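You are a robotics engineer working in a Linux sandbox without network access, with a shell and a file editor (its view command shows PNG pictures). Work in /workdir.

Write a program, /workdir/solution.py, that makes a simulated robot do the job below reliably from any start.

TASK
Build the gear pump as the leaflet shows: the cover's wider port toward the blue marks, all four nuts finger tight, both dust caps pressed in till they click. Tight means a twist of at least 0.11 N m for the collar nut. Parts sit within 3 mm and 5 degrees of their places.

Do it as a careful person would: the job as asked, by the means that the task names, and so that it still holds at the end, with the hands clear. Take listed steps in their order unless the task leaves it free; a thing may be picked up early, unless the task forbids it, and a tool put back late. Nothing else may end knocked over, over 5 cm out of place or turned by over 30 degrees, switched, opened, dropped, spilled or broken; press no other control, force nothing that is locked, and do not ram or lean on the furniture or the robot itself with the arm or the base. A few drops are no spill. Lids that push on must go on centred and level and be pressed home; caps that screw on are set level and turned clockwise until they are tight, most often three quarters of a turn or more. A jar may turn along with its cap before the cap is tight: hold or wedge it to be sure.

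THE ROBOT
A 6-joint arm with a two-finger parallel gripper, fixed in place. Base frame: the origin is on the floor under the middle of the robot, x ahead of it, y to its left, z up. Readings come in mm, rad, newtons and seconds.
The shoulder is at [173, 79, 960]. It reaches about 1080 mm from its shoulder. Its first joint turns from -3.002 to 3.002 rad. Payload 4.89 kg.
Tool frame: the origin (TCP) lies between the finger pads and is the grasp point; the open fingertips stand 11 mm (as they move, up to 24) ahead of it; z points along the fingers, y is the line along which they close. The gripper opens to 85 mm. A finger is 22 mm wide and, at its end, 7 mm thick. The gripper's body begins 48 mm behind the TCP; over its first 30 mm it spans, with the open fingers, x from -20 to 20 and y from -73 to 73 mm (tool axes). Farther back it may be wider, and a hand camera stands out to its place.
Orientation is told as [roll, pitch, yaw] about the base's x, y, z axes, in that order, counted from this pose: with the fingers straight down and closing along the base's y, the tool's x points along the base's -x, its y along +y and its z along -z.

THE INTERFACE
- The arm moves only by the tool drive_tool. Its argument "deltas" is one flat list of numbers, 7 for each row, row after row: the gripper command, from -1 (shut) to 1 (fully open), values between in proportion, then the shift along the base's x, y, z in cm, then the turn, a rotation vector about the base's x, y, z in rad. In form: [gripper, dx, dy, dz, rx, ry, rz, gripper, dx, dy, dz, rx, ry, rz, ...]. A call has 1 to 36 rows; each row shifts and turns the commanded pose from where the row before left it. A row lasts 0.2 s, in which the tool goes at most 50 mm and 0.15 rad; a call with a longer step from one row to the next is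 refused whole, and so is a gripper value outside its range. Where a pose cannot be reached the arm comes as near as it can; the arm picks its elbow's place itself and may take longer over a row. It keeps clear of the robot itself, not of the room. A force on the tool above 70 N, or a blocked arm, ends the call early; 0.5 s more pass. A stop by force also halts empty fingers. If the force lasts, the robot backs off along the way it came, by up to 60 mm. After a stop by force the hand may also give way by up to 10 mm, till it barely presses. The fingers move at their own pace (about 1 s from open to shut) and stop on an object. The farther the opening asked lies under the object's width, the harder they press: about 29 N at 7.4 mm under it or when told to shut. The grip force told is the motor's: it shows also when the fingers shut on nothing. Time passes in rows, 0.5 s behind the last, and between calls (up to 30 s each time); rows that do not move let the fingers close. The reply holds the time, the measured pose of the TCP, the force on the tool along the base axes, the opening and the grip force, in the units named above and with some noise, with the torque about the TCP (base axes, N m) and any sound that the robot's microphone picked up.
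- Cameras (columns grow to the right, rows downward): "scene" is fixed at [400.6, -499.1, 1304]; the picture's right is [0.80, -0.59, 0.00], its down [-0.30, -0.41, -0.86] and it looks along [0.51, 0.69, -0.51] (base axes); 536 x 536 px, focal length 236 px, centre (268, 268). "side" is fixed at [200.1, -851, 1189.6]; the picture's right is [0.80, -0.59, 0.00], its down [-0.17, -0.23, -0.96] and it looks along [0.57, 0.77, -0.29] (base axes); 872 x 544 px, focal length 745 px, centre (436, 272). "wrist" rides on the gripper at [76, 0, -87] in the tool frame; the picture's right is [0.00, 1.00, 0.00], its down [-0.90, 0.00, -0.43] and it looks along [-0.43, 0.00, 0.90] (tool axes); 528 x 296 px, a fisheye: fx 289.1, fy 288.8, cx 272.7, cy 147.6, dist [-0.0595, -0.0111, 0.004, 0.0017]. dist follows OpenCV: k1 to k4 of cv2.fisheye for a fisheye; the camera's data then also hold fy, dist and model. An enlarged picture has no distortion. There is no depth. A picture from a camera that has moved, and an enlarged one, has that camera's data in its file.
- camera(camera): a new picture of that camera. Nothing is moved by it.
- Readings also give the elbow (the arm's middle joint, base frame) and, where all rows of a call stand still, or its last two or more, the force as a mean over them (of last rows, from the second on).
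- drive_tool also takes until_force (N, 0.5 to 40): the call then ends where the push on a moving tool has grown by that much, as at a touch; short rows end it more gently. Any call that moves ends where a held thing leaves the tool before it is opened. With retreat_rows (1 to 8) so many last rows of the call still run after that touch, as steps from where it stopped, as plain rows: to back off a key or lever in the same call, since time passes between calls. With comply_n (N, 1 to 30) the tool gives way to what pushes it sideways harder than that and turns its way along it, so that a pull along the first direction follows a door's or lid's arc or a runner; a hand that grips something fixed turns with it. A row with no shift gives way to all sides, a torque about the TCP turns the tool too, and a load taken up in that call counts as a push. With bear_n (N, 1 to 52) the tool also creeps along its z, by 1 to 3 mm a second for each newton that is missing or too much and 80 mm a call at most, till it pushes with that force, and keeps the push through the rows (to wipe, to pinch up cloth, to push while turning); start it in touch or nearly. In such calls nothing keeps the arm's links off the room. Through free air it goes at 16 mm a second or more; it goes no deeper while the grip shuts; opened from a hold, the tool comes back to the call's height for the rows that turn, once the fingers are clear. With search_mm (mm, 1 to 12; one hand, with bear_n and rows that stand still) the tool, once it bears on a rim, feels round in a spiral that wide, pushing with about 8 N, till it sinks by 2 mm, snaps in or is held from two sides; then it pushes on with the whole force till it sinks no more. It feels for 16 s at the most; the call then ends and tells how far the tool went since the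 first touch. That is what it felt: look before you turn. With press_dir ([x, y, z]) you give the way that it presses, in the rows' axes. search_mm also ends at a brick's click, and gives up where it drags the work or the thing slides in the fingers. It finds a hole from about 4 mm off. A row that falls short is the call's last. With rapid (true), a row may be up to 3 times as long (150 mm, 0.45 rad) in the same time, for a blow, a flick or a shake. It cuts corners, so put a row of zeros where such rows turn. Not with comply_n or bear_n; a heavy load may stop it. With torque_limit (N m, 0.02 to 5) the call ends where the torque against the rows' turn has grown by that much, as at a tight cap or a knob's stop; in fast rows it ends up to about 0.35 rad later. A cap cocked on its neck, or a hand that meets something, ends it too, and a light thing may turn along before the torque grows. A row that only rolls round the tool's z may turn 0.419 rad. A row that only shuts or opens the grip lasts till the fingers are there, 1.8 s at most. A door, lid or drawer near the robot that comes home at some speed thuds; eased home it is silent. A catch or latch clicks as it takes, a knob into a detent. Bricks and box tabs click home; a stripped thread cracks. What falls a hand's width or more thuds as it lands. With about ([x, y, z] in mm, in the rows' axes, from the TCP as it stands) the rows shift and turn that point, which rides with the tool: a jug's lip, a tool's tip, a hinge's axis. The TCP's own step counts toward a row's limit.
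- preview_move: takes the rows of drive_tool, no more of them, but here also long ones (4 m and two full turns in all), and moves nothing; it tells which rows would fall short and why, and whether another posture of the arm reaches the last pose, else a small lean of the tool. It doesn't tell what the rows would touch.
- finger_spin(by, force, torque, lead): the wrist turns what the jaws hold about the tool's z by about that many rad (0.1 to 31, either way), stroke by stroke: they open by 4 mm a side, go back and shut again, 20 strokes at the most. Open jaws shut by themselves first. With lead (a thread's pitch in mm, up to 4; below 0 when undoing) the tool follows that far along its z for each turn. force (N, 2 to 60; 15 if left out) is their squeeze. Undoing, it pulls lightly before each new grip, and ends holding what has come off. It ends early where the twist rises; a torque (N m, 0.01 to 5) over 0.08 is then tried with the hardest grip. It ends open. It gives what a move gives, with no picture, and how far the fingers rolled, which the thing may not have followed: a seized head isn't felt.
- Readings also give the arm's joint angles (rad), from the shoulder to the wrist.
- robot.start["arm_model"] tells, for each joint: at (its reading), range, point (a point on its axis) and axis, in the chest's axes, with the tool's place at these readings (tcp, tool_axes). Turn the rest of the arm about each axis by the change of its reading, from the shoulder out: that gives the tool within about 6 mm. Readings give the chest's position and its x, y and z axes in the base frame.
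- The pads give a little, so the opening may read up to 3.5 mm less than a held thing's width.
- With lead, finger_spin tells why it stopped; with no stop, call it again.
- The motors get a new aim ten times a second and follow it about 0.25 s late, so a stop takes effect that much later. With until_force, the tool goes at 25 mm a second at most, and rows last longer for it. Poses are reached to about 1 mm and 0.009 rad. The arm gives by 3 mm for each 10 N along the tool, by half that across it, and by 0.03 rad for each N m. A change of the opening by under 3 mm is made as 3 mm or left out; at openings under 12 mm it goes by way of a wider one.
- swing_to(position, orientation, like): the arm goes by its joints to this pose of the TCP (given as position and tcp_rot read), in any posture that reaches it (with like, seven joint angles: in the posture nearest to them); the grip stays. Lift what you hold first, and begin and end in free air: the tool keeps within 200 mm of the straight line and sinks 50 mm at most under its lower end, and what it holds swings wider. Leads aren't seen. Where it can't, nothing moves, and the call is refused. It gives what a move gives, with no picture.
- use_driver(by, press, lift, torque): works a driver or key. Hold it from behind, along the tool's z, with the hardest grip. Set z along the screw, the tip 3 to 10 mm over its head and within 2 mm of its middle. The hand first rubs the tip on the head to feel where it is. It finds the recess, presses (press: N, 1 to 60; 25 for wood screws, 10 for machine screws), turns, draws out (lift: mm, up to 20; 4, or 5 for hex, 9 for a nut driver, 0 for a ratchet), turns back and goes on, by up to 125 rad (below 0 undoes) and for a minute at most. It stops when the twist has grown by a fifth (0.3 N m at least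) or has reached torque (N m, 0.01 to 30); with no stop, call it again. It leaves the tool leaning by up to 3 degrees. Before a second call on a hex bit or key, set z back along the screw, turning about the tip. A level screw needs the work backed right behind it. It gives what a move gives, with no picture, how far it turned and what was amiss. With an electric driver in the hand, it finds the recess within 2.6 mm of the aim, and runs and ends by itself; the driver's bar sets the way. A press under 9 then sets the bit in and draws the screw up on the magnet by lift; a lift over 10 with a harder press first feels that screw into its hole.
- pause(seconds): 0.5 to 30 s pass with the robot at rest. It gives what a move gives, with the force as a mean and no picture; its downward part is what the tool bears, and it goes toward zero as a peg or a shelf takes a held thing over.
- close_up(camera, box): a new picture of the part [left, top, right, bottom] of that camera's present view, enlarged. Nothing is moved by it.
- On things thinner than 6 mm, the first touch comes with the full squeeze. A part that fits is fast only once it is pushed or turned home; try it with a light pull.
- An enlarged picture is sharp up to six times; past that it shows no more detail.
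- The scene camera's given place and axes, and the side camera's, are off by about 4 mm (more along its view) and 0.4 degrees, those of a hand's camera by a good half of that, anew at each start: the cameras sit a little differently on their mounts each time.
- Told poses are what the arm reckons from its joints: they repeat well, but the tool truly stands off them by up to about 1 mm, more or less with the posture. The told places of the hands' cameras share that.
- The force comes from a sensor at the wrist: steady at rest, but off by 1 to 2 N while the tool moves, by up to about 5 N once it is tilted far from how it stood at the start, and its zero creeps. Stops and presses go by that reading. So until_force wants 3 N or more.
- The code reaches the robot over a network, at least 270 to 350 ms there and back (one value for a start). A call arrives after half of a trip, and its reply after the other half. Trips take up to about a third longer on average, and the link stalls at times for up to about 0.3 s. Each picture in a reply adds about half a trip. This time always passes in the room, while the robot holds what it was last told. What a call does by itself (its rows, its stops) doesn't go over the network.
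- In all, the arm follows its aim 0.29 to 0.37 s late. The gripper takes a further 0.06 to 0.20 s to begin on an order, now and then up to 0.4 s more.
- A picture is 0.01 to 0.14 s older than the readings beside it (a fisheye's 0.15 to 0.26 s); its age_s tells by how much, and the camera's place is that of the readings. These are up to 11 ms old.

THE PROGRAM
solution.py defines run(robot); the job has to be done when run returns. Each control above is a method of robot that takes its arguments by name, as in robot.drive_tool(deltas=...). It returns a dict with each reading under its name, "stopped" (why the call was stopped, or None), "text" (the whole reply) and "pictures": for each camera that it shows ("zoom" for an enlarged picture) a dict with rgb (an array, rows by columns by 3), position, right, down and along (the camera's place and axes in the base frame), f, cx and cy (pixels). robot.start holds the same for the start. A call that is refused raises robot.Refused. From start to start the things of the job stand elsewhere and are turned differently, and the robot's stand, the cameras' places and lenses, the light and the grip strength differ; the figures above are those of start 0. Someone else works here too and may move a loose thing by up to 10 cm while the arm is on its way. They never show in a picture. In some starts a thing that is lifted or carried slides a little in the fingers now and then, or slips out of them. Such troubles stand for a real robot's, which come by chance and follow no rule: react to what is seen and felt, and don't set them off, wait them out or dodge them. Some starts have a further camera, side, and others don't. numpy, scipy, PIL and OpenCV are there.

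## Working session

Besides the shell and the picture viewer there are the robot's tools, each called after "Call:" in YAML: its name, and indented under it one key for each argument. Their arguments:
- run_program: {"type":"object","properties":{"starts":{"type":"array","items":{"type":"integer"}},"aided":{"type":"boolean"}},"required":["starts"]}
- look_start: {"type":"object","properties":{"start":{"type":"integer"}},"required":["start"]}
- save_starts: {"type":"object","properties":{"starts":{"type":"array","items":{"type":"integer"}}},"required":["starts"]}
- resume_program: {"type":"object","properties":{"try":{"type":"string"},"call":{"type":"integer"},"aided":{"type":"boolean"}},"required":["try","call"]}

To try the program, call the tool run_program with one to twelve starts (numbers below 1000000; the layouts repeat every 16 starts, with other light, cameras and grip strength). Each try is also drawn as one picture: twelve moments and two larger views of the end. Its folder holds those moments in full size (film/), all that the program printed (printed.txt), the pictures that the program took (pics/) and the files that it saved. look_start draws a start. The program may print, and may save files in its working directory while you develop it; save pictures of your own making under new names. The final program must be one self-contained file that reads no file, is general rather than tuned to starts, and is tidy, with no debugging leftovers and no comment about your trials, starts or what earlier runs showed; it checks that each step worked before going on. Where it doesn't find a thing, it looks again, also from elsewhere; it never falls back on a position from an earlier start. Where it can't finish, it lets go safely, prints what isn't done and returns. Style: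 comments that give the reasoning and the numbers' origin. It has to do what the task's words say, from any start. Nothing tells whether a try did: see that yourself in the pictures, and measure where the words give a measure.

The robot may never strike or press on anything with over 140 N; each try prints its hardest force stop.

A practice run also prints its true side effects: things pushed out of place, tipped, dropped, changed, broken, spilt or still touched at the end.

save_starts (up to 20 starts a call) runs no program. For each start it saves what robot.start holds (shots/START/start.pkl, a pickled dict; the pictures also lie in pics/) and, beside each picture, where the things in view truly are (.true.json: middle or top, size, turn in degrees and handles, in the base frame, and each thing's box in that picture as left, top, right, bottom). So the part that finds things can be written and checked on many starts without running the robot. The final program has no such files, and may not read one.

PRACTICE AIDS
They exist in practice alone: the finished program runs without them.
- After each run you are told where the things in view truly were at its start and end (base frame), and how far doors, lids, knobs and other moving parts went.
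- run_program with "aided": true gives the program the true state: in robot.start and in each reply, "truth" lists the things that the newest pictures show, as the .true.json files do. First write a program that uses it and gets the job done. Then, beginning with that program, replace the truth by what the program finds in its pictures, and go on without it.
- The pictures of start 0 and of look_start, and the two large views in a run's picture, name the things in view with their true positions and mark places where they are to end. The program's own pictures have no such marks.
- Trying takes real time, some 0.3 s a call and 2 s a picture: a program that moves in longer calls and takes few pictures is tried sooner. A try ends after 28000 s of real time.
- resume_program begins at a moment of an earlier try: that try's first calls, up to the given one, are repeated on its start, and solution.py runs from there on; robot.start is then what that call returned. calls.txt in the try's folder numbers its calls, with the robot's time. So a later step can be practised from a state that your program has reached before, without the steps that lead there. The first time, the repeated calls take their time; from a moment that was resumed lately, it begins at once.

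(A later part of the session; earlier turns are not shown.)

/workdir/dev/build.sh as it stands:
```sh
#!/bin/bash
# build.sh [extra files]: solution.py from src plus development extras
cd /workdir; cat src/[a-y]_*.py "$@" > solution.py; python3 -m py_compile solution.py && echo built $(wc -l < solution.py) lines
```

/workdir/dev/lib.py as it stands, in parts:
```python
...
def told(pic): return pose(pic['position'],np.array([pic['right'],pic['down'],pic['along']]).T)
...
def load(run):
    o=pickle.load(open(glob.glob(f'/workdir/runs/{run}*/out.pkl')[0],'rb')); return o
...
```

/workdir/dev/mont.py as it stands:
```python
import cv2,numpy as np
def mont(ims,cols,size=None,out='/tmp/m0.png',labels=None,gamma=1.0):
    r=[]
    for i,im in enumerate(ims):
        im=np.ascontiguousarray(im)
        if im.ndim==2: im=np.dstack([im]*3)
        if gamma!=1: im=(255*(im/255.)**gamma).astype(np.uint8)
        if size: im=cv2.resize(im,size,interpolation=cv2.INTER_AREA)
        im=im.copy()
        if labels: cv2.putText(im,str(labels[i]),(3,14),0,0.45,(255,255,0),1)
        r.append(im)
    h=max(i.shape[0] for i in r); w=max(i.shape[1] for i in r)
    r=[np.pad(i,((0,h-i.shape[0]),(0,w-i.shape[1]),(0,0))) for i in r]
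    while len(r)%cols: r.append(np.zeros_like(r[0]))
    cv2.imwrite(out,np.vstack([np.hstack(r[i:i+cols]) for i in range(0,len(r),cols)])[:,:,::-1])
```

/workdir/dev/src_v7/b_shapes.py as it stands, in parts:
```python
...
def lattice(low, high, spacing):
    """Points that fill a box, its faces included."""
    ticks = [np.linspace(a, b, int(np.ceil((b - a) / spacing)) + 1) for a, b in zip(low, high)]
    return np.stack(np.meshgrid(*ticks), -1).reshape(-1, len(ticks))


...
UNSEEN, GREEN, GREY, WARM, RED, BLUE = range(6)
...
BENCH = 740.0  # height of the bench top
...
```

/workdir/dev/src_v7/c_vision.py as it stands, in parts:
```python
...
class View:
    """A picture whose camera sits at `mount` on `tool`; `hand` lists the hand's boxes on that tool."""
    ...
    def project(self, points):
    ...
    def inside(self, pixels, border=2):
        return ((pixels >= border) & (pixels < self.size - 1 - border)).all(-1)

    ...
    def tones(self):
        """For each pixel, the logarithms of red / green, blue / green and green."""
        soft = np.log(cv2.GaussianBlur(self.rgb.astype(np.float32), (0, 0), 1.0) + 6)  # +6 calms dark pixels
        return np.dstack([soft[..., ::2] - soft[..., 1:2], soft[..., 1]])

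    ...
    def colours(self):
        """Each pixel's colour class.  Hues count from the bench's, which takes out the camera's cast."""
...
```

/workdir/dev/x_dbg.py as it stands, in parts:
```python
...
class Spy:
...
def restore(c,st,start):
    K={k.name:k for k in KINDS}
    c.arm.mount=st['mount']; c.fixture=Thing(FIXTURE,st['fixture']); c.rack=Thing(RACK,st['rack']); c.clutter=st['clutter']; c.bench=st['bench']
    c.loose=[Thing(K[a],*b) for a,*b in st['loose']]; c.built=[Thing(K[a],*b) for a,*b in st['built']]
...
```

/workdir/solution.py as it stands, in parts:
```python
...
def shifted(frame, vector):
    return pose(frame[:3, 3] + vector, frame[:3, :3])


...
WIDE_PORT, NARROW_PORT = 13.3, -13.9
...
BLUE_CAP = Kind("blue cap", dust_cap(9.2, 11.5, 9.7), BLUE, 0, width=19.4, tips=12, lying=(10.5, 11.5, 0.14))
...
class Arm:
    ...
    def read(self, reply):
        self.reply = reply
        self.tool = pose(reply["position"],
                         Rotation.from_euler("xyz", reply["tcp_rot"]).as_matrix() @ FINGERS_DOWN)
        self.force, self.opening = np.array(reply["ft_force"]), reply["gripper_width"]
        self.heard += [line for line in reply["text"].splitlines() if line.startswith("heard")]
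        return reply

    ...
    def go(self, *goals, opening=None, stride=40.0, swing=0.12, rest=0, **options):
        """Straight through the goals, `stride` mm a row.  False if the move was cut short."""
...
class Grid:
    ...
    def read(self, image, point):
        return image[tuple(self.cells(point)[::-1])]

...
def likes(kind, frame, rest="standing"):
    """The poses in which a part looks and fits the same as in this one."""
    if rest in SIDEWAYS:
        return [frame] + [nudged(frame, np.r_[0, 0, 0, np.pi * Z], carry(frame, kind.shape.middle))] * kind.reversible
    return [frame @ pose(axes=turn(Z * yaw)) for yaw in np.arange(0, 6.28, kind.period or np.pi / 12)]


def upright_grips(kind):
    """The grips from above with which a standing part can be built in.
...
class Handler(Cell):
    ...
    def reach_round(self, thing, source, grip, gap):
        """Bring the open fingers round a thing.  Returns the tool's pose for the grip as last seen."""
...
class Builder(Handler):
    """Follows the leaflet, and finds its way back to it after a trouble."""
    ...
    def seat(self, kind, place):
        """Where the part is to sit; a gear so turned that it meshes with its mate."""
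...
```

```bash
cd /workdir && cat runs/030_start107/printed.txt; grep -n "STEP 14" runs/030_start107/trace.txt; awk '/STEP 14/{p=1} p' runs/030_start107/trace.txt | cut -c1-220 | head -120
```

```text
Trouble with the blue cap: the blue cap does not click; it stands 0.7 mm proud.
BUILT
0.2/0.90 0.8/0.91 0.1/0.81 0.3/0.84 0.3/0.90 -0.5/0.84 -0.7/0.91 -0.8/0.89 0.3/0.92 0.0/0.83 -0.3/0.99 0.7/0.98 -0.3/0.98 0.4/0.98 1.8/0.91 1.4/0.86 cpu 122
339:STEP 14 blue cap
382:STEP 14 blue cap
STEP 14 blue cap
  #313 t1384 drive_ 12  p [870.   68.  968.8] d [ 0.4  0.1 -0.4] r [-2  3  1] F [-0.4 -1.4 -0.2] T [ 0.18 -0.06  0.  ] w 0.0 34.8  
  #315 t1389 drive_ 15  p [882.1  50.2 977.1] d [ 0.1  0.5 -0.3] r [-2  0 -3] F [-0.4 -1.   0. ] T [ 0.13 -0.04  0.  ] w 0.0 34.9  
  #317 t1394 drive_ 16  p [871.9  30.5 969.7] d [-0.4 -0.2  0.5] r [-1 -2  0] F [-0.3 -1.   0.1] T [ 0.12 -0.04  0.01] w 0.0 34.7  
 fit91 prepare cover s 0.81 d(tool) [-0.13  0.48 -0.  ] r [ 0  0 -1]
  #319 t1400 drive_ 21  p [ 769.5 -171.7  846. ] d [ 0.1 -0.5 -0.1] r [ 1 -2  2] F [-0.3 -1.1  0.6] T [ 0.15 -0.04  0.02] w 0.0 35.2  
 fit92 look blue cap standing s 0.98 like 1.00 at [ 761.8 -167.7  751.5] d [-0.5  1.5  0. ]
 fit93 look blue cap inverted s 0.70 like 1.00 at [ 762.5 -167.9  751.5] d [0.3 1.3 0. ]
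 plan blue cap 0.3s ('cost 0.5 gap 5.0 w 19.4 z', [0.0, 0.0, -1.0], 'swivel -0.03 -1.65', 'to', [881.0, 63.0, 842.0])
  #321 t1404 drive_ 6  p [ 765.1 -168.5  812.1] d [-0.   0.1 -0.3] r [ 1 -2  2] F [ 0.  -1.1 -0.2] T [0.15 0.01 0.01] w 30.0 0.2  
 fit94 reach_round blue cap s 0.97 d(tool) [-0.1   0.16 -0.01] r [0 0 0]
  #323 t1406 drive_ 2  p [ 765.2 -168.6  802.5] d [-0.1 -0.1  0.1] r [ 1 -2  2] F [-0.1 -1.   0. ] T [ 0.13 -0.02  0.01] w 30.0 0.1  
  #324 t1408 drive_ 7 {'until_force': 4} p [ 764.9 -168.7  776.6] d [-0.3 -0.2  0.1] r [ 1 -2  2] F [ 0.  -1.4  0. ] T [0.19 0.01 0.01] w 30.0 0.0  
  #325 t1410 drive_ 3  p [ 764.9 -168.7  776.6] d [-0.3 -0.2  0.1] r [ 1 -2  2] F [ 0. -1.  0.] T [0.12 0.01 0.02] w 19.8 21.9  
  #326 t1412 drive_ 8 {'until_force': 15} p [ 764.8 -168.8  821.6] d [-0.4 -0.3  0.1] r [ 1 -2  2] F [-0.1 -1.4 -0.3] T [ 0.17  0.01 -0.02] w 19.8 21.0  
  #327 t1419 drive_ 25  p [880.9  60.5 912. ] d [-0.   0.3  0.3] r [0 0 2] F [ 0.  -1.4  0.6] T [ 0.18 -0.01  0.  ] w 19.8 21.7  
 fit95 check_held blue cap s 0.84 d(tool) [-0.09  0.07 -0.22] r [ 0 -6  0]
  #329 t1421 drive_ 2  p [880.9  60.4 912.1] d [0.1 0.2 0.6] r [-6  0  2] F [-0.1 -1.5  0.5] T [ 0.19 -0.01  0.  ] w 19.8 21.4  
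  #330 t1423 drive_ 10 {'until_force': 5} p [880.9  60.1 885.7] d [-0.  -0.3  7.9] r [-6  0  2] F [ 0.1 -1.9  0.7] T [0.12 0.   0.01] w 19.8 21.9 stopped in row 10: the force on the tool changed b 
 fit96 check_held blue cap s 0.89 d(tool) [0.01 0.03 0.05] r [0 1 0]
 fit97 check_held blue cap s 0.88 d(tool) [ 0.01  0.03 -0.05] r [0 1 0]
  #333 t1427 drive_ 3 {'bear_n': 14, 'search_mm': 3} p [880.7  59.8 879.9] d [-0.2 -0.3 -5.8] r [-1 -5  0] F [-0.6 -1.7  1.8] T [ 0.13 -0.02  0.01] w 19.8 21.9 stopped in row 3: it sank and bears again, or is h ['the too
  #334 t1429 drive_ 3  p [880.7  60.1 879.2] d [ 0.   0.3 -0.7] r [0 0 0] F [-0.5 -1.1 -0.3] T [ 0.14 -0.07  0.  ] w 26.2 0.0  ['heard: snap']
  #335 t1432 drive_ 6 {'until_force': 8} p [880.6  59.9 914.5] d [-0.1  0.1 -0.4] r [0 0 0] F [-0.2 -1.3 -0.6] T [ 0.17 -0.01 -0.02] w 26.2 0.0  
 fit98 on_seat blue cap s 0.93 d [ 0.1 -0.1  2.3] r [0 0 0]
  #337 t1435 drive_ 6  p [881.7  63.  904. ] d [ 0.7 -0.4 -0.6] r [4 0 0] F [-0.2 -1.5  0.3] T [ 0.19 -0.01  0.01] w 0.0 36.1  
  #338 t1437 drive_ 8  p [881.7  63.3 890.6] d [0.8 0.  3.1] r [3 0 0] F [-1.8 -1.2  6.1] T [0.14 0.01 0.01] w 0.0 34.3  
  #339 t1439 drive_ 3  p [881.6  63.3 890.6] d [0.7 0.  5.1] r [ 3 -3  1] F [0.  0.4 8.9] T [ 0.12 -0.04  0.01] w 0.0 35.5  
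  #340 t1440 drive_ 3  p [881.7  63.3 890.6] d [0.8 0.  7.1] r [ 1 -2  1] F [-3.1 -0.7 12.8] T [0.11 0.06 0.01] w 0.0 34.5  
  #341 t1442 drive_ 3  p [881.7  63.3 890.5] d [ 0.8 -0.1  9. ] r [ 1 -3  1] F [-4.3 -0.7 16.6] T [0.11 0.04 0.01] w 0.0 34.8  
  #342 t1444 drive_ 3  p [881.7  63.3 890.5] d [ 0.8 -0.1 11. ] r [ 1 -3  1] F [-4.8 -0.7 20.1] T [0.12 0.1  0.01] w 0.0 35.2  
  #343 t1445 drive_ 3  p [881.7  63.3 890.5] d [ 0.8 -0.1 13. ] r [ 1 -5  1] F [-5.5 -0.7 23.5] T [0.12 0.12 0.01] w 0.0 35.1  
  #344 t1447 drive_ 3  p [881.5  63.3 890.5] d [ 0.7 -0.1 15. ] r [  1 -11   1] F [-1.8 -0.6 26.5] T [0.07 0.01 0.02] w 0.0 35.4  
  #345 t1448 drive_ 3  p [881.6  63.3 890.4] d [ 0.9 -0.1 16.9] r [  3 -11   1] F [-4.   1.1 30.3] T [0.1  0.08 0.  ] w 0.0 34.6  
  #346 t1450 drive_ 3  p [881.6  63.3 890.4] d [ 0.9  0.  18.9] r [  3 -11   1] F [-4.9  1.1 33.7] T [0.11 0.1  0.01] w 0.0 34.6  
  #347 t1451 drive_ 3  p [881.5  63.3 890.4] d [ 0.8  0.  20.9] r [  3 -12   1] F [-5.5  1.2 37.2] T [0.1  0.15 0.01] w 0.0 35.2  
  #348 t1453 drive_ 3  p [881.5  63.3 890.4] d [ 0.9  0.  22.9] r [  1 -14   1] F [-5.  -0.3 40.8] T [0.07 0.12 0.01] w 0.0 34.8  
  #349 t1454 drive_ 3  p [881.5  63.3 890.3] d [ 0.9 -0.1 24.8] r [  1 -16   1] F [-5.9 -0.2 44.3] T [0.06 0.12 0.02] w 0.0 34.6  
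  #350 t1456 drive_ 3  p [881.5  63.3 890.3] d [ 0.9 -0.1 26.8] r [  1 -17   0] F [-6.7 -0.2 47.9] T [0.07 0.15 0.  ] w 0.0 34.6  
  #351 t1458 drive_ 3  p [881.5  63.3 890.3] d [ 1.  -0.1 28.8] r [  1 -17   0] F [-7.6 -0.2 51.3] T [0.08 0.17 0.01] w 0.0 34.7  
  #352 t1459 drive_ 3  p [881.4  63.3 890.3] d [ 0.9 -0.1 30.8] r [  1 -19   0] F [-8.3  0.  55. ] T [0.06 0.19 0.  ] w 0.0 34.6  
  #353 t1462 drive_ 8  p [880.3  63.6 924.4] d [-0.2  0.2 -0.1] r [3 0 0] F [-0.2 -1.2 -0.7] T [ 0.16 -0.02 -0.01] w 0.0 36.5  
TROUBLE the blue cap does not click; it stands 0.7 mm proud
STEP 14 blue cap
  #354 t1464 drive_ 5 {'until_force': 20} p [880.4  63.7 954.1] d [ 0.1  0.1 -0.3] r [0 0 0] F [ 0.2 -0.8 -0.4] T [ 0.1   0.03 -0.02] w 0.0 35.9  
  #355 t1469 drive_ 21  p [888.5  63.5 947.8] d [ 0.1 -0.2 -0.3] r [2 0 3] F [-0.2 -0.9  0.3] T [0.11 0.   0.  ] w 0.0 36.0  
  #357 t1474 drive_ 14  p [856.6  33.  939.5] d [ 0.3 -0.3 -0.6] r [ 1 -1 -1] F [ 0.6 -1.4  0.6] T [0.1 0.1 0.1] w 0.0 36.4  
 fit99 on_seat blue cap s 0.89 d [ 0.  -0.1  1.5] r [ 2 -2  0]
  #359 t1478 drive_ 10  p [880.7  63.8 904.6] d [-0.2  0.5  0.1] r [ 0 -3  1] F [ 0.  -1.3  0.1] T [0.17 0.02 0.  ] w 0.0 36.7  
  #360 t1480 drive_ 8  p [881.1  63.9 890.5] d [0.3 0.5 3. ] r [ 0 -5  1] F [-1.1 -1.1  6.2] T [0.15 0.05 0.  ] w 0.0 35.5  
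  #361 t1482 drive_ 3  p [881.1  63.9 890.5] d [0.3 0.5 5. ] r [-1 -5  1] F [-1.4 -1.   9.3] T [0.13 0.09 0.01] w 0.0 34.7  
  #362 t1483 drive_ 3  p [881.1  63.9 890.5] d [0.3 0.5 7. ] r [-1 -5  1] F [-2.1 -1.1 12.7] T [0.16 0.11 0.01] w 0.0 34.8  
  #363 t1485 drive_ 3  p [881.1  63.9 890.4] d [0.3 0.5 8.9] r [-1 -5  1] F [-2.9 -0.8 16.4] T [0.12 0.12 0.  ] w 0.0 35.0  
  #364 t1486 drive_ 3  p [881.1  63.9 890.4] d [ 0.3  0.5 10.9] r [-1 -7  1] F [-3.5 -0.8 19.9] T [0.12 0.16 0.  ] w 0.0 35.2  
  #365 t1488 drive_ 3  p [881.1  63.9 890.4] d [ 0.4  0.5 12.9] r [-1 -8  1] F [-4.6 -0.6 23.5] T [0.1  0.16 0.  ] w 0.0 34.7  
  #366 t1490 drive_ 3  p [881.1  63.9 890.4] d [ 0.4  0.5 14.9] r [-2 -9  1] F [-5.4 -0.6 27. ] T [0.12 0.16 0.  ] w 0.0 34.8  
  #367 t1491 drive_ 3  p [881.   63.9 890.3] d [ 0.3  0.4 16.8] r [-2 -9  1] F [-6.3 -0.6 30.5] T [ 0.13  0.18 -0.01] w 0.0 34.7  
  #368 t1493 drive_ 3  p [881.   63.9 890.3] d [ 0.3  0.4 18.8] r [ -3 -10   1] F [-6.9 -0.6 34.3] T [0.13 0.24 0.  ] w 0.0 34.6  
  #369 t1494 drive_ 3  p [881.   64.  890.3] d [ 0.4  0.5 20.8] r [ -3 -10   1] F [-7.6 -0.5 37.7] T [0.11 0.27 0.  ] w 0.0 34.9  
  #370 t1496 drive_ 3  p [881.   64.  890.3] d [ 0.4  0.5 22.8] r [ -2 -13   1] F [-8.5 -0.4 41.1] T [0.11 0.29 0.  ] w 0.0 34.9  
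  #371 t1498 drive_ 3  p [881.   64.  890.2] d [ 0.4  0.5 24.7] r [ -2 -13   1] F [-9.4 -0.3 44.6] T [0.11 0.31 0.  ] w 0.0 34.9  
  #372 t1499 drive_ 3  p [881.   64.  890.2] d [ 0.4  0.5 26.7] r [ -4 -14   1] F [-10.2  -0.2  48.1] T [ 0.12  0.34 -0.01] w 0.0 34.7  
  #373 t1501 drive_ 3  p [880.9  63.9 890.2] d [ 0.4  0.4 28.7] r [ -2 -17   1] F [-8.5  1.1 51.6] T [ 0.11  0.32 -0.02] w 0.0 35.1  
  #374 t1502 drive_ 3  p [881.   64.  890.2] d [ 0.5  0.5 30.7] r [ -4 -16   1] F [-11.8   0.   55.2] T [ 0.09  0.38 -0.01] w 0.0 34.6  
  #375 t1505 drive_ 8  p [880.5  63.3 924.6] d [-0.  -0.2  0.1] r [ 2 -3  1] F [-0.1 -0.9 -0.3] T [ 0.1   0.   -0.01] w 0.0 36.4  
 fit100 on_seat blue cap s 0.92 d [ 0.1 -0.2  2.1] r [0 0 0]
  #377 t1509 drive_ 14  p [842.6  59.9 940.5] d [ 0.4 -0.2  0.4] r [ 0 -3 -2] F [ 0.2 -0.9  0.7] T [0.03 0.07 0.06] w 0.0 36.6  
 fit101 on_seat blue cap s 0.91 d [-0.  -0.1  1.8] r [0 0 0]
STEP 15 red cap
  #379 t1513 drive_ 12  p [892.9 -87.  840.1] d [-0.2  0.1 -0.5] r [ 2 -2 -2] F [-0.2 -1.4  0.5] T [ 0.16 -0.02  0.02] w 0.0 36.5  
 fit102 look red cap lying s 0.92 like 0.96 at [885.1 -85.4 748.8] d [0.3 0.5 0. ]
 plan red cap 0.4s ('cost 5.4 gap 5.0 w 14.8 z', [0.0, -0.83, -0.56], 'swivel 0.65 -1.54', 'to', [788.0, -194.0, 740.0])
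  #381 t1519 drive_ 14  p [866.2 -97.  801.5] d [ 0.2 -0.4 -0. ] r [-5 -2  0] F [ 0.6 -1.2  0.6] T [0.03 0.1  0.14] w 24.7 0.0  
 fit103 reach_round red cap s 0.95 d(tool) [-0.76  0.46  0.5 ] r [13  0 15]
  #383 t1521 drive_ 2  p [866.2 -95.6 791.8] d [-0.2 -0.3  0.2] r [3 5 5] F [ 0.4 -1.7  1.2] T [0.06 0.13 0.17] w 24.7 0.0  
  #384 t1523 drive_ 6 {'until_force': 4} p [866.9 -95.1 767.8] d [ 0.4  0.3 -0. ] r [3 5 5] F [ 0.4 -1.5  0.8] T [0.03 0.08 0.15] w 24.7 0.1  
  #385 t1525 drive_ 3  p [866.8 -95.1 767.9] d [0.3 0.3 0.1] r [3 5 5] F [ 0.3 -1.5  1.1] T [0.04 0.08 0.14] w 14.4 17.5  
  #386 t1528 drive_ 8 {'until_force': 15} p [866.7 -95.1 812.8] d [ 0.2  0.3 -0. ] r [3 5 5] F [ 1.1 -1.7  0.8] T [0.06 0.16 0.18] w 14.4 17.0  
  #387 t1535 drive_ 32  p [ 782.4 -214.6  795.7] d [-0.1 -0.   0.2] r [ 2 -2  1] F [ 1.5 -1.6  0.4] T [0.08 0.12 0.24] w 14.4 17.7  
 fit104 check_held red cap s 0.96 d(tool) [-0.05 -0.01 -0.41] r [ 0 -3  0]
  #389 t1537 drive_ 2  p [ 782.4 -214.6  795.7] d [-0.2 -0.3  0.4] r [-1 -1  1] F [ 1.3 -1.7  0.3] T [0.1  0.1  0.22] w 14.4 17.2  
  #390 t1540 drive_ 8 {'until_force': 3} p [ 783.2 -214.   769.3] d [0.7 0.3 0. ] r [ 0 -1  1] F [ 1.4 -1.7  3. ] T [0.11 0.09 0.25] w 14.4 17.5  
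  #391 t1542 drive_ 3  p [ 783. -214.  769.] d [ 0.5  0.3 -0.3] r [ 0 -1  1] F [ 1.4 -2.2  1.1] T [0.04 0.12 0.25] w 21.7 0.1  
  #392 t1544 drive_ 8 {'until_force': 8} p [ 782.6 -214.   813.9] d [ 0.1  0.3 -0.4] r [ 0 -1  1] F [ 1.8 -2.3  0.1] T [0.17 0.13 0.28] w 21.7 0.0  
  #393 t1550 drive_ 22  p [ 796.5 -195.8  843.3] d [0.5 0.7 0. ] r [-2  0 -2] F [-0.4 -1.2 -0.2] T [ 0.16 -0.06  0.  ] w 21.7 0.1  
 fit105 look red cap standing s 0.95 like 1.00 at [ 789.  -193.4  751.5] d [1.  0.6 0. ]
 fit106 look red cap inverted s 0.73 like 1.00 at [ 790.  -193.5  751.5] d [2.  0.5 0. ]
 plan red cap 1.4s ('cost 1.4 gap 5.0 w 14.8 z', [0.06, 0.0, -1.0], 'swivel -0.00 -1.63', 'to', [881.0, 36.0, 842.0])
  #395 t1554 drive_ 6  p [ 784.3 -192.5  812.5] d [ 0.1 -0.4  0. ] r [-2  1 -1] F [ 0.  -0.6  0.4] T [0.05 0.01 0.01] w 24.7 0.1  
 fit107 reach_round red cap s 0.94 d(tool) [-0.1   0.04 -0.01] r [0 0 0]
  #397 t1556 drive_ 2  p [ 783.9 -192.4  802.6] d [-0.3 -0.3  0.1] r [ 0  1 -1] F [-0.3 -0.9  0.5] T [ 0.11 -0.03  0.03] w 24.7 0.0  
  #398 t1559 drive_ 7 {'until_force': 4} p [ 783.9 -192.4  777.2] d [-0.4 -0.3 -0.1] r [-2  2 -1] F [-0.4 -1.   0. ] T [ 0.11 -0.04  0.02] w 24.7 0.1  
  #399 t1561 drive_ 3  p [ 784.9 -192.   777.3] d [0.6 0.1 0. ] r [-2  2 -1] F [-0.5 -0.9  0.1] T [ 0.11 -0.07  0.01] w 14.4 17.7  
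  #400 t1563 drive_ 8 {'until_force': 15} p [ 784.3 -192.3  822. ] d [-0.  -0.2 -0.3] r [ 1  3 -2] F [-0.1 -1.1 -0.3] T [0.13 0.   0.  ] w 14.4 16.6  
  #401 t1569 drive_ 24  p [880.7  41.2 912.6] d [-0.1 -0.2  0.3] r [-4 -2  4] F [-0.5 -0.9  0. ] T [ 0.09 -0.07  0.  ] w 14.4 17.5  
 fit108 check_held red cap s 0.68 d(tool) [-0.06  0.03 -0.05] r [ 0 -1  0]
 fit109 check_held red cap s 0.42 d(tool) [-0.13 -0.01 -1.19] r [ 0 -1  0]
 fit110 check_held red cap s 0.26 d(tool) [ 0.01 -0.02  0.08] r [0 0 0]
 fit111 check_held red cap s 0.17 d(tool) [-0.04 -0.02 -0.41] r [0 0 0]
 fit112 check_held red cap s 0.32 d(tool) [-0.03 -0.01 -0.35] r [0 1 0]
  #403 t1571 drive_ 2  p [880.6  41.4 911.9] d [-0.2 -0.  -0.4] r [-5 -2 -4] F [-0.9 -1.3 -0.3] T [ 0.16 -0.13  0.01] w 14.4 17.6  
  #404 t1574 drive_ 10 {'until_force': 5} p [880.6  41.3 880.9] d [-0.2 -0.3  2.4] r [-5 -2 -3] F [ 0.2 -1.2  0.9] T [0.11 0.02 0.01] w 14.4 17.7 stopped in row 10: the force on the tool changed b 
  #405 t1576 drive_ 3  p [880.6  41.3 880.9] d [0. 0. 0.] r [0 0 0] F [ 0.  -0.7  0.2] T [0.07 0.02 0.01] w 21.7 0.1  
  #406 t1579 drive_ 6 {'until_force': 8} p [880.6  41.5 915.6] d [ 0.   0.2 -0.3] r [ 0  0 -1] F [ 0.  -0.6 -0.3] T [ 0.06  0.01 -0.01] w 21.7 0.0  
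 fit113 on_seat red cap s 0.91 d [-0.  -0.   1.3] r [0 0 0]
  #408 t1582 drive_ 6  p [880.3  36.1 904. ] d [-0.5 -0.1 -0.6] r [2 2 0] F [ 0.  -1.   0.2] T [0.13 0.01 0.01] w 0.0 36.2  
  #409 t1584 drive_ 8  p [881.5  36.  890.4] d [ 0.6 -0.2  2.9] r [-1 -3  0] F [-0.3 -1.1  6.2] T [0.15 0.01 0.01] w 0.0 35.4  
  #410 t1586 drive_ 3  p [881.7  35.9 890.3] d [ 0.9 -0.3  4.8] r [-1 -3  0] F [-0.9 -1.2  9.2] T [0.15 0.01 0.01] w 0.0 35.4  
  #411 t1587 drive_ 3  p [881.6  36.  890.3] d [ 0.8 -0.2  6.8] r [-3 -4  0] F [-0.6 -2.2 12.5] T [0.11 0.01 0.01] w 0.0 35.3  
  #412 t1589 drive_ 3  p [881.9  35.8 890.2] d [ 1.1 -0.5  8.7] r [-1 -4  0] F [-2.1 -1.5 15.8] T [0.17 0.05 0.01] w 0.0 34.9  
  #413 t1591 drive_ 3  p [881.8  35.9 890.1] d [ 1.  -0.3 10.6] r [-3 -7  0] F [-1.9 -2.3 19.5] T [0.13 0.05 0.01] w 0.0 34.8  
  #414 t1592 drive_ 3  p [881.2  35.7 889.2] d [ 0.5 -0.6 11.7] r [-3 -8  0] F [-3.  -2.7 21.8] T [0.15 0.03 0.01] w 0.0 34.6  ['heard: snap']
  #415 t1594 drive_ 3  p [881.2  35.7 889.2] d [ 0.5 -0.6 13.7] r [-3 -8  0] F [-3.4 -2.6 25.3] T [0.16 0.06 0.01] w 0.0 35.0  
  #416 t1596 drive_ 6  p [880.5  36.3 924.2] d [-0.2  0.  -0.3] r [-1 -1  0] F [-0.6 -1.  -0.4] T [ 0.13 -0.08 -0.01] w 0.0 36.4  
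 fit114 on_seat red cap s 0.86 d [-0.1 -0.   1.4] r [ 0 -1  0]
  #418 t1598 drive_ 5 {'until_force': 20} p [880.9  36.3 954.2] d [0.4 0.  0. ] r [0 0 0] F [-0.6 -0.8 -0.4] T [ 0.09 -0.07 -0.02] w 0.0 36.1  
  #419 t1600 drive_ 2  p [880.6  36.4 999.6] d [ 0.1  0.1 -0.4] r [0 0 0] F [-0.4 -1.2 -0.4] T [ 0.15 -0.05 -0.03] w 0.0 36.3  
```

```bash
cd /workdir && grep -h "#333 " runs/030_start107/trace.txt; for f in runs/*/trace.txt; do grep -H -B2 "heard: snap" $f | grep -v "w 0.0" | grep -v '^--' | cut -c1-330; done | head -60
```

```text
  #333 t1427 drive_ 3 {'bear_n': 14, 'search_mm': 3} p [880.7  59.8 879.9] d [-0.2 -0.3 -5.8] r [-1 -5  0] F [-0.6 -1.7  1.8] T [ 0.13 -0.02  0.01] w 19.8 21.9 stopped in row 3: it sank and bears again, or is h ['the tool went since the first touch: [-0.1, -0.3, -5.6]']
runs/023_start84/trace.txt- fit109 check_held blue cap s 0.91 d(tool) [-0.03  0.07  0.1 ] r [ 0 -1  0]
runs/023_start84/trace.txt- fit110 check_held blue cap s 0.89 d(tool) [-0.02  0.01  0.1 ] r [0 0 0]
runs/023_start84/trace.txt:  #453 t1764 drive_ 3 {'bear_n': 14, 'search_mm': 3} p [829.9 -91.  878.3] d [-0.3 -0.7 -7.1] r [ 13 -32   2] F [0.8 0.6 1.9] T [-0.11  0.15  0.02] w 20.0 18.8 stopped in row 3: it sank and bears again, or is h ['the tool went since the first touch: [-0.8, -0.5, -1.3]', 'heard: snap']
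runs/030_start107/trace.txt- fit97 check_held blue cap s 0.88 d(tool) [ 0.01  0.03 -0.05] r [0 1 0]
runs/030_start107/trace.txt-  #333 t1427 drive_ 3 {'bear_n': 14, 'search_mm': 3} p [880.7  59.8 879.9] d [-0.2 -0.3 -5.8] r [-1 -5  0] F [-0.6 -1.7  1.8] T [ 0.13 -0.02  0.01] w 19.8 21.9 stopped in row 3: it sank and bears again, or is h ['the tool went since the first touch: [-0.1, -0.3, -5.6]']
runs/030_start107/trace.txt:  #334 t1429 drive_ 3  p [880.7  60.1 879.2] d [ 0.   0.3 -0.7] r [0 0 0] F [-0.5 -1.1 -0.3] T [ 0.14 -0.07  0.  ] w 26.2 0.0  ['heard: snap']
runs/030_start112/trace.txt- fit101 check_held blue cap s 0.93 d(tool) [-0.06  0.    0.03] r [ 0 -3  0]
runs/030_start112/trace.txt- fit102 check_held blue cap s 0.94 d(tool) [-0.04 -0.01  0.02] r [ 0 -2  0]
runs/030_start112/trace.txt:  #370 t1576 drive_ 3 {'bear_n': 14, 'search_mm': 3} p [830.4 -40.1 878.2] d [-0.4  0.7 -7.1] r [ 3 -4  1] F [ 0.4 -0.3  1.6] T [ 0.07 -0.04  0.02] w 19.6 19.0 stopped in row 3: it sank and bears again, or is h ['the tool went since the first touch: [-0.3, 0.4, -7.0]', 'heard: snap']
runs/030_start113/trace.txt- fit104 check_held blue cap s 0.84 d(tool) [-0.07  0.03 -0.  ] r [ 0 -4  0]
runs/030_start113/trace.txt- fit105 check_held blue cap s 0.86 d(tool) [-0.04  0.01  0.05] r [ 0 -3  0]
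runs/030_start113/trace.txt:  #348 t1494 drive_ 3 {'bear_n': 14, 'search_mm': 3} p [729.5   8.5 878. ] d [-1.  -0.2 -6.6] r [ 16 -35  16] F [1.3 0.6 1. ] T [-0.05  0.19  0.02] w 19.6 20.1 stopped in row 3: it sank and bears again, or is h ['the tool went since the first touch: [-0.9, -0.3, -1.4]', 'heard: snap']
```

View /workdir/runs/030_start115/pics/000_scene.png

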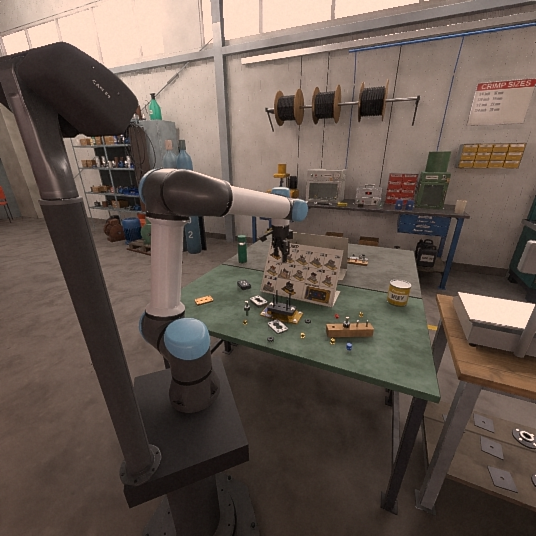

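```bash
cd /workdir && ls shots | tr '\n' ' '; ls shots/0 shots/0/pics; cat > dev/t60.py <<'E'
from lib import *
import json,os
from PIL import Image
seen={}
for d in sorted(glob.glob('/workdir/runs/*/pics'))+sorted(glob.glob('/workdir/shots/*/pics')):
    s=d.split('/')[-2]; s=int(s.split('start')[-1])
    if s in seen or not os.path.exists(d+'/000_scene.png'): continue
    rgb=np.array(Image.open(d+'/000_scene.png').convert('RGB')); j=json.load(open(d+'/000_scene.json')); j['rgb']=rgb
    v=View(j,told(j)); P=lattice((600,-300,BENCH),(900,300,BENCH),10); px=v.project(P); px=px[v.inside(px)].astype(int)
    h=v.tones[px[:,1],px[:,0]]
    w=np.array(Image.open(d+'/000_wrist.png').convert('RGB')); jw=json.load(open(d+'/000_wrist.json')); jw['rgb']=w
    vw=View(jw,told(jw)); pw=vw.project(P); pw=pw[vw.inside(pw)].astype(int); hw=vw.tones[pw[:,1],pw[:,0]]
    seen[s]=(np.median(h,0),np.median(hw,0) if len(hw)>50 else np.zeros(3),len(hw),(v.colours[px[:,1],px[:,0]]==GREEN).mean())
for s in sorted(seen,key=lambda s:seen[s][0][0]): print(s,*seen[s])
E
python3 dev/t60.py
```

```text
0 1 10 1002 11 12 13 14 15 16 17 18 2 21 3 30 37 4 46 5 6 7 8 9 shots/0:
pics
start.pkl

shots/0/pics:
000_scene.json
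000_scene.png
000_scene.true.json
000_side.json
000_side.png
000_side.true.json
000_wrist.json
000_wrist.png
000_wrist.true.json
102 [-0.28 -0.05  4.87] [-0.24 -0.07  5.02] 1891 0.7466948704389212
2 [-0.27 -0.07  5.05] [-0.25 -0.06  4.98] 1891 0.7625594923320994
25 [-0.26 -0.04  4.82] [-0.22 -0.06  4.83] 1891 0.7117927022739291
12 [-0.26 -0.07  4.86] [-0.24 -0.1   4.82] 1891 0.6832363828662084
104 [-0.26 -0.11  4.89] [-0.19 -0.12  4.99] 1891 0.6948704389212057
82 [-0.26 -0.12  4.84] [-0.23 -0.13  4.93] 1891 0.7699629825489159
26 [-0.26 -0.12  4.8 ] [-0.2  -0.13  4.73] 1891 0.6784769962982549
91 [-0.25 -0.06  4.84] [-0.18 -0.06  4.73] 1891 0.6790058170280275
8 [-0.25 -0.05  4.79] [-0.24 -0.03  4.92] 1891 0.6758328926493918
0 [-0.25 -0.09  4.73] [-0.07 -0.09  4.66] 1891 0.7197250132205183
64 [-0.25 -0.09  4.84] [-0.24 -0.06  5.02] 1891 0.7086197778952935
117 [-0.25 -0.08  4.9 ] [-0.13 -0.12  5.02] 1891 0.7297726070861977
16 [-0.25 -0.12  4.87] [-0.29 -0.09  4.9 ] 1891 0.7197250132205183
87 [-0.25 -0.07  5.04] [-0.07 -0.05  4.94] 1891 0.6483342147012163
110 [-0.25 -0.11  4.84] [-0.12 -0.11  5.03] 1860 0.7578001057641459
107 [-0.25 -0.1   4.8 ] [-0.14 -0.14  4.63] 1891 0.6837652035959809
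94 [-0.24 -0.08  4.9 ] [-0.25 -0.07  4.94] 1847 0.713379164463247
3 [-0.24 -0.09  4.75] [-0.18 -0.12  4.6 ] 1891 0.6515071390798519
84 [-0.24 -0.06  4.91] [-0.07 -0.    4.5 ] 1780 0.7615018508725542
116 [-0.24 -0.11  5.06] [-0.18 -0.09  5.04] 1891 0.7694341618191433
14 [-0.24 -0.11  4.81] [-0.24 -0.12  5.2 ] 1891 0.7329455314648334
19 [-0.24 -0.15  4.69] [-0.24 -0.13  4.89] 1891 0.6694870438921205
101 [-0.24 -0.12  4.77] [-0.23 -0.13  4.44] 1891 0.7144368059227921
113 [-0.24 -0.06  4.73] [-0.23 -0.06  4.73] 1891 0.686409307244844
18 [-0.23 -0.07  4.95] [-0.21 -0.1   4.71] 1891 0.7927022739291381
6 [-0.23 -0.08  4.96] [-0.19 -0.1   4.97] 1891 0.7340031729243787
85 [-0.23 -0.05  4.63] [-0.24 -0.04  4.72] 1891 0.6573241671073506
7 [-0.23 -0.08  5.  ] [-0.13 -0.07  4.7 ] 1891 0.6768905341089371
119 [-0.23 -0.07  4.78] [-0.19 -0.1   4.87] 1891 0.6515071390798519
11 [-0.23 -0.08  4.61] [-0.27 -0.09  4.81] 1891 0.7049180327868853
54 [-0.23 -0.08  4.74] [-0.23 -0.07  4.79] 1891 0.7096774193548387
74 [-0.23 -0.08  4.9 ] [-0.16 -0.03  4.65] 1859 0.6943416181914331
78 [-0.23 -0.13  4.83] [-0.23 -0.07  4.83] 1891 0.7488101533580116
48 [-0.23 -0.09  4.77] [-0.28 -0.06  4.85] 1891 0.7102062400846113
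96 [-0.23 -0.1   5.02] [-0.26 -0.09  5.  ] 1891 0.7176097303014278
108 [-0.23 -0.12  4.75] [-0.22 -0.09  5.01] 1891 0.6774193548387096
92 [-0.23 -0.1   4.85] [-0.21 -0.1   4.87] 1891 0.6959280803807509
111 [-0.22 -0.14  4.75] [-0.14 -0.1   4.52] 1891 0.6520359598096246
70 [-0.22 -0.1   4.86] [-0.24 -0.09  4.87] 1891 0.7488101533580116
112 [-0.22 -0.19  4.74] [-0.19 -0.15  4.9 ] 1891 0.7043892120571127
93 [-0.22 -0.09  4.6 ] [-0.21 -0.12  4.77] 1891 0.6361713379164463
89 [-0.22 -0.08  4.82] [-0.25 -0.07  4.89] 1891 0.7139079851930196
4 [-0.22 -0.1   4.73] [-0.3  -0.09  4.87] 1891 0.7223691168693813
9 [-0.22 -0.11  4.89] [-0.15 -0.11  4.73] 1876 0.71602326811211
114 [-0.22 -0.11  4.9 ] [-0.21 -0.06  4.92] 1891 0.7514542570068746
86 [-0.22 -0.11  4.85] [-0.17 -0.11  4.8 ] 1891 0.7318878900052882
100 [-0.22 -0.1   4.62] [-0.24 -0.09  4.93] 1891 0.74034902168165
103 [-0.22 -0.1   4.97] [-0.12 -0.08  4.92] 1891 0.6610259122157589
97 [-0.22 -0.1   4.81] [-0.19 -0.1   4.86] 1891 0.6800634584875727
56 [-0.21 -0.11  4.8 ] [-0.24 -0.1   5.13] 1891 0.6895822316234796
105 [-0.21 -0.1   4.94] [-0.19 -0.1   4.93] 1891 0.7207826546800634
83 [-0.21 -0.13  4.77] [-0.23 -0.08  4.8 ] 1891 0.6858804865150714
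99 [-0.2  -0.08  4.86] [-0.24 -0.11  4.78] 1891 0.656795346377578
28 [-0.2  -0.13  4.67] [-0.12 -0.08  4.72] 1790 0.6805922792173453
21 [-0.2  -0.14  4.58] [-0.17 -0.17  4.78] 1891 0.7191961924907456
15 [-0.2  -0.08  4.81] [-0.23 -0.08  4.82] 1891 0.6340560549973558
51 [-0.2  -0.09  4.65] [-0.24 -0.08  4.68] 1891 0.6631411951348493
36 [-0.2  -0.07  4.91] [-0.21 -0.09  4.87] 1889 0.7355896351136965
38 [-0.2  -0.14  4.97] [-0.17 -0.12  4.81] 1746 0.7551560021152829
10 [-0.19 -0.14  4.81] [-0.25 -0.1   4.88] 1891 0.7154944473823374
29 [-0.19 -0.13  4.75] [-0.05 -0.11  4.63] 1891 0.6657852987837123
46 [-0.19 -0.16  4.89] [-0.19 -0.14  4.56] 1826 0.742993125330513
109 [-0.19 -0.15  4.78] [-0.17 -0.16  4.85] 1891 0.6430460074034903
37 [-0.19 -0.08  4.55] [-0.19 -0.08  4.63] 1891 0.6641988365943945
5 [-0.19 -0.08  4.93] [-0.24 -0.05  4.88] 1891 0.6879957694341619
1 [-0.19 -0.1   4.76] [-0.22 -0.09  4.94] 1891 0.6705446853516658
106 [-0.19 -0.08  4.87] [-0.22 -0.07  4.99] 1891 0.7324167107350608
30 [-0.19 -0.08  4.78] [-0.19 -0.08  5.  ] 1891 0.7498677948175568
81 [-0.19 -0.12  4.9 ] [-0.17 -0.14  4.77] 1891 0.6763617133791645
98 [-0.18 -0.13  5.1 ] [-0.16 -0.14  5.02] 1850 0.8038075092543627
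20 [-0.18 -0.15  4.81] [-0.23 -0.13  4.82] 1891 0.7392913802221047
24 [-0.18 -0.16  4.77] [-0.22 -0.12  4.71] 1891 0.7276573241671074
1002 [-0.18 -0.16  4.83] [-0.12 -0.14  4.47] 1760 0.6758328926493918
17 [-0.18 -0.13  4.86] [-0.08 -0.13  4.75] 1891 0.6631411951348493
23 [-0.17 -0.1   4.68] [-0.16 -0.1   4.93] 1889 0.698572184029614
32 [-0.17 -0.11  4.69] [-0.16 -0.15  4.92] 1891 0.6996298254891592
95 [-0.15 -0.15  4.7 ] [-0.19 -0.13  4.76] 1891 0.6197778952934955
34 [-0.15 -0.16  4.79] [-0.15 -0.15  4.9 ] 1891 0.7461660497091486
13 [-0.14 -0.15  4.79] [-0.19 -0.11  4.75] 1891 0.6657852987837123
115 [-0.04 -0.16  4.65] [-0.24 -0.07  4.77] 1890 0.0
```

```bash
cd /workdir && sed -n 330,356p runs/030_start107/calls.txt; cat > dev/e20.py <<'E'
def run(robot):
    o=pickle.load(open('/workdir/runs/030_start107/out.pkl','rb'))
    now=robot.start; s=Spy(robot); s.start=o['start']; c=Builder(s); s.arm=c.arm; restore(c,o,o['start'])
    arm=c.arm; arm.read(now); arm.aim=arm.tool; arm.asked=arm.opening
    def truth(r):
        for t in r.get('truth',[]):
            if 'cap' in t['name'] or 'cover' in t['name']: print(t)
    truth(robot.camera(camera='wrist'))
    cap=c.built[14]; seat=c.seat(BLUE_CAP,(WIDE_PORT,0,15.2))
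    c.built=c.built[:14]; c.loose=[]
    cap.frame=shifted(seat,Z*1.2)
    plan=c.plan(cap,upright_grips(BLUE_CAP),likes(BLUE_CAP,cap.frame),0)
    c.reach_round(cap,plan.source,plan.grip,4)
    arm.go(arm.aim,opening=15.4,rest=4)
    for k in range(14):
        arm.go(shifted(arm.aim,Z*0.7),rest=3); print(k,arm.tool[2,3].round(1),arm.force,arm.heard)
    truth(robot.camera(camera='wrist'))
E
dev/build.sh dev/x_dbg.py dev/e9.py >/dev/null; cat src/[a-y]_*.py dev/e9.py dev/e20.py > solution.py; grep -n "^def run\|^def spied\|^def restore" solution.py; head -5 dev/x_dbg.py dev/e9.py
```

```text
330 1423.3 s drive_tool
331 1423.6 s close_up
332 1424.1 s close_up
333 1427.3 s drive_tool
334 1429.3 s drive_tool
335 1431.7 s drive_tool
336 1432.0 s close_up
337 1434.8 s drive_tool
338 1437.4 s drive_tool
339 1438.9 s drive_tool
340 1440.5 s drive_tool
341 1442.1 s drive_tool
342 1443.6 s drive_tool
343 1445.2 s drive_tool
344 1446.8 s drive_tool
345 1448.3 s drive_tool
346 1449.9 s drive_tool
347 1451.4 s drive_tool
348 1453.0 s drive_tool
349 1454.5 s drive_tool
350 1456.1 s drive_tool
351 1457.7 s drive_tool
352 1459.2 s drive_tool
353 1461.8 s drive_tool
354 1463.9 s drive_tool
355 1469.3 s drive_tool
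356 1469.6 s close_up
2107:def run(robot): finish(spied(robot))
2108:def run(robot):
==> dev/x_dbg.py <==
import pickle,time,collections,traceback
np.set_printoptions(suppress=True,precision=2,linewidth=170)
OUT=[]; FITS=[]; TR=open('trace.txt','w'); CALLS=[0]
def tr(*a): print(*a,file=TR,flush=True)
_zoom=Arm.zoom

==> dev/e9.py <==
STATES=[]
_do=Builder.do_step
def _do2(self,kind,place,trouble):
    if trouble: tr('TROUBLE',trouble[-1])
    else: STATES.append(state(self))
```

```bash
cd /workdir && dev/build.sh dev/x_dbg.py dev/e9.py dev/e20.py
```

```text
built 2196 lines
```

Call:
resume_program:
  try: "030_start107"
  call: 354
  aided: true

```text
start 107: the program ran to its end; ended at 1501 s after 21 calls; force stops 0; side effects: gp inlet is still touched; picture: runs/031_start107/film.png
truly, at the start (base frame, mm): dowel pin middle [900.0, -262.0, 775.0], turned -90.0 degrees; dowel pin middle [900.0, -304.0, 775.0], turned -90.0 degrees; drive gear middle [766.0, -349.0, 779.0], turned -94.0 degrees; idler gear middle [900.0, -214.0, 795.0], turned -90.0 degrees; thick gear housing middle [722.0, 228.0, 750.0], turned 159.0 degrees; centre plate middle [876.0, 266.0, 745.0], turned 97.0 degrees; narrow gear middle [774.0, -244.0, 745.0], turned -77.0 degrees; narrow gear middle [806.0, 110.0, 745.0], turned 148.0 degrees; thin gear housing middle [735.0, 46.0, 745.0], turned -84.0 degrees; pump cover middle [728.0, 340.0, 752.0], turned -72.0 degrees; collar nut middle [806.0, -85.0, 748.0], turned -66.0 degrees; collar nut middle [827.0, -169.0, 748.0], turned 176.0 degrees; collar nut middle [670.0, -127.0, 748.0], turned 112.0 degrees; collar nut middle [714.0, -152.0, 748.0], turned -124.0 degrees; inlet dust cap middle [761.0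, -168.0, 751.0], turned -91.0 degrees; outlet dust cap middle [884.0, -85.0, 749.0], turned -151.0 degrees
truly, at the end (base frame, mm): dowel pin middle [880.0, 86.0, 803.0], turned -74.0 degrees; dowel pin middle [880.0, 14.0, 803.0], turned -68.0 degrees; drive gear middle [880.0, 62.0, 793.0], turned 20.0 degrees; idler gear middle [880.0, 37.0, 803.0], turned 180.0 degrees; thick gear housing middle [880.0, 50.0, 796.0], turned -90.0 degrees; centre plate middle [881.0, 50.0, 811.0], turned 90.0 degrees; narrow gear middle [880.0, 37.0, 821.0], turned -152.0 degrees; narrow gear middle [880.0, 62.0, 821.0], turned -118.0 degrees; thin gear housing middle [881.0, 50.0, 821.0], turned 90.0 degrees; pump cover middle [880.0, 50.0, 838.0], turned -90.0 degrees; collar nut middle [860.0, 84.0, 858.0], turned 49.0 degrees; collar nut middle [900.0, 16.0, 858.0], turned -67.0 degrees; collar nut middle [860.0, 16.0, 858.0], turned -135.0 degrees; collar nut middle [900.0, 84.0, 858.0], turned -19.0 degrees; inlet dust cap middle [881.0, 63.0, 864.0], turned -166.0 degrees; outlet dust cap middle [884.0, -85.0, 749.0], turned -151.0 degrees
{'name': 'pump cover', 'centre': [880.0, 50.0, 838.0], 'size': [88.0, 58.0, 24.0], 'yaw': -90.0, 'tilt': 0, 'foot_top_z': [826.0, 850.0]}
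{'name': 'inlet dust cap', 'centre': [881.0, 63.0, 855.0], 'size': [23.0, 23.0, 23.0], 'yaw': -166.0, 'tilt': 0, 'foot_top_z': [843.0, 866.0]}
{'name': 'outlet dust cap', 'centre': [884.0, -85.0, 749.0], 'size': [18.0, 18.0, 23.0], 'yaw': -151.0, 'tilt': 97, 'foot_top_z': [738.0, 759.0]}
0 880.2 [-0.5 -0.8 -1.7] []
1 880.2 [-0.8 -0.9 -2.4] []
2 880.2 [-1.  -0.8 -5.4] []
3 880.2 [-1.4 -1.  -8.3] []
4 880.2 [-1.3 -0.6 -8.4] []
5 880.2 [ -1.8  -1.1 -11.5] []
6 880.2 [ -2.   -1.1 -14.4] []
7 880.2 [ -2.4  -0.9 -14.7] []
8 886.1 [ 0. -1.  0.] ['heard: pop']
9 887.1 [ 0.1 -0.9 -0.3] ['heard: pop']
10 887.1 [-0.1 -0.8 -0.4] ['heard: pop']
11 888.2 [-0.2 -1.  -0.7] ['heard: pop']
12 889.1 [-0.1 -1.1 -0.5] ['heard: pop']
13 889.1 [-0.2 -1.  -0.5] ['heard: pop']
{'name': 'pump cover', 'centre': [880.0, 50.0, 838.0], 'size': [88.0, 58.0, 24.0], 'yaw': -90.0, 'tilt': 0, 'foot_top_z': [826.0, 850.0]}
{'name': 'inlet dust cap', 'centre': [881.0, 63.0, 864.0], 'size': [23.0, 23.0, 23.0], 'yaw': -166.0, 'tilt': 0, 'foot_top_z': [852.0, 875.0]}
{'name': 'outlet dust cap', 'centre': [884.0, -85.0, 749.0], 'size': [18.0, 18.0, 23.0], 'yaw': -151.0, 'tilt': 97, 'foot_top_z': [738.0, 759.0]}
```

```bash
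cd /workdir && for r in runs/02[3-7]* runs/030*; do [ -f $r/printed.txt ] && grep -A1 BUILT $r/printed.txt | tail -1 | awk -v r=$r '{print r,$10,$15,$16}'; done; grep -ho "heard: [^']*" runs/*/trace.txt | sort | uniq -c; grep -n "heard" src/*.py dev/x_dbg.py dev/e9.py dev/inj.py; cat dev/ed.py
```

```text
runs/023_start83 0.0/0.83 41.3/0.82 40.3/0.86
runs/023_start84 0.0/0.81 41.7/0.86 40.6/0.88
runs/023_start85 0.0/0.84 40.4/0.93 39.7/0.97
runs/025_start91 0.0/0.81 0.2/0.88 0.6/0.85
runs/025_start93 0.0/0.90 -0.0/0.96 0.9/0.93
runs/025_start95 0.0/0.87 1.5/0.77 1.2/0.82
runs/026_start105 0.0/0.79 1.2/0.82 0.1/0.85
runs/026_start106 0.0/0.82 0.3/0.89 0.2/0.91
runs/026_start108 0.0/0.82 0.9/0.89 0.7/0.83
runs/026_start119 0.0/0.84 1.0/0.94 0.3/0.95
runs/026_start96 0.0/0.84 0.6/0.93 0.6/0.94
runs/027_start100 0.0/0.86 1.0/0.92 0.7/0.95
runs/027_start101 0.0/0.77 0.8/0.89 0.4/0.88
runs/027_start102 0.0/0.81 0.8/0.91 0.4/0.92
runs/027_start114 0.0/0.80 0.1/0.93 0.5/0.90
runs/027_start97 0.0/0.86 1.1/0.94 1.0/0.96
runs/027_start99 0.0/0.88 0.4/0.96 -0.3/0.96
runs/030_start107 0.0/0.83 1.8/0.91 1.4/0.86
runs/030_start109 0.0/0.81 0.1/0.88 0.6/0.89
runs/030_start112 0.0/0.89 0.4/0.97 0.9/0.97
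runs/030_start113 0.0/0.78 1.1/0.80 0.5/0.82
runs/030_start116 0.0/0.80 0.7/0.83 0.7/0.85
runs/030_start117 0.0/0.75 1.2/0.94 0.9/0.97
      1 heard: pop
     67 heard: snap
     30 heard: thud
      1 heard: thud, thud, thud
src/d_arm.py:99:        self.robot, self.kinematics, self.heard = robot, Kinematics(robot.start), []
src/d_arm.py:115:        self.heard += [line for line in reply["text"].splitlines() if line.startswith("heard")]
src/i_build.py:142:        arm.heard.clear()
src/i_build.py:147:            if arm.heard or arm.force[2] - free > 50:
src/i_build.py:153:        if not arm.heard and left > 0.7:
def sub(p,a,b,n=1):
    p='/workdir/src/'+p+'.py'; s=open(p).read(); assert s.count(a)>=1,(p,a); open(p,'w').write(s.replace(a,b) if n==0 else s.replace(a,b,n))
def between(p,a,b,new):
    p='/workdir/src/'+p+'.py'; s=open(p).read(); i=s.index(a); j=s.index(b,i) if b else len(s); open(p,'w').write(s[:i]+new+s[j:])
```

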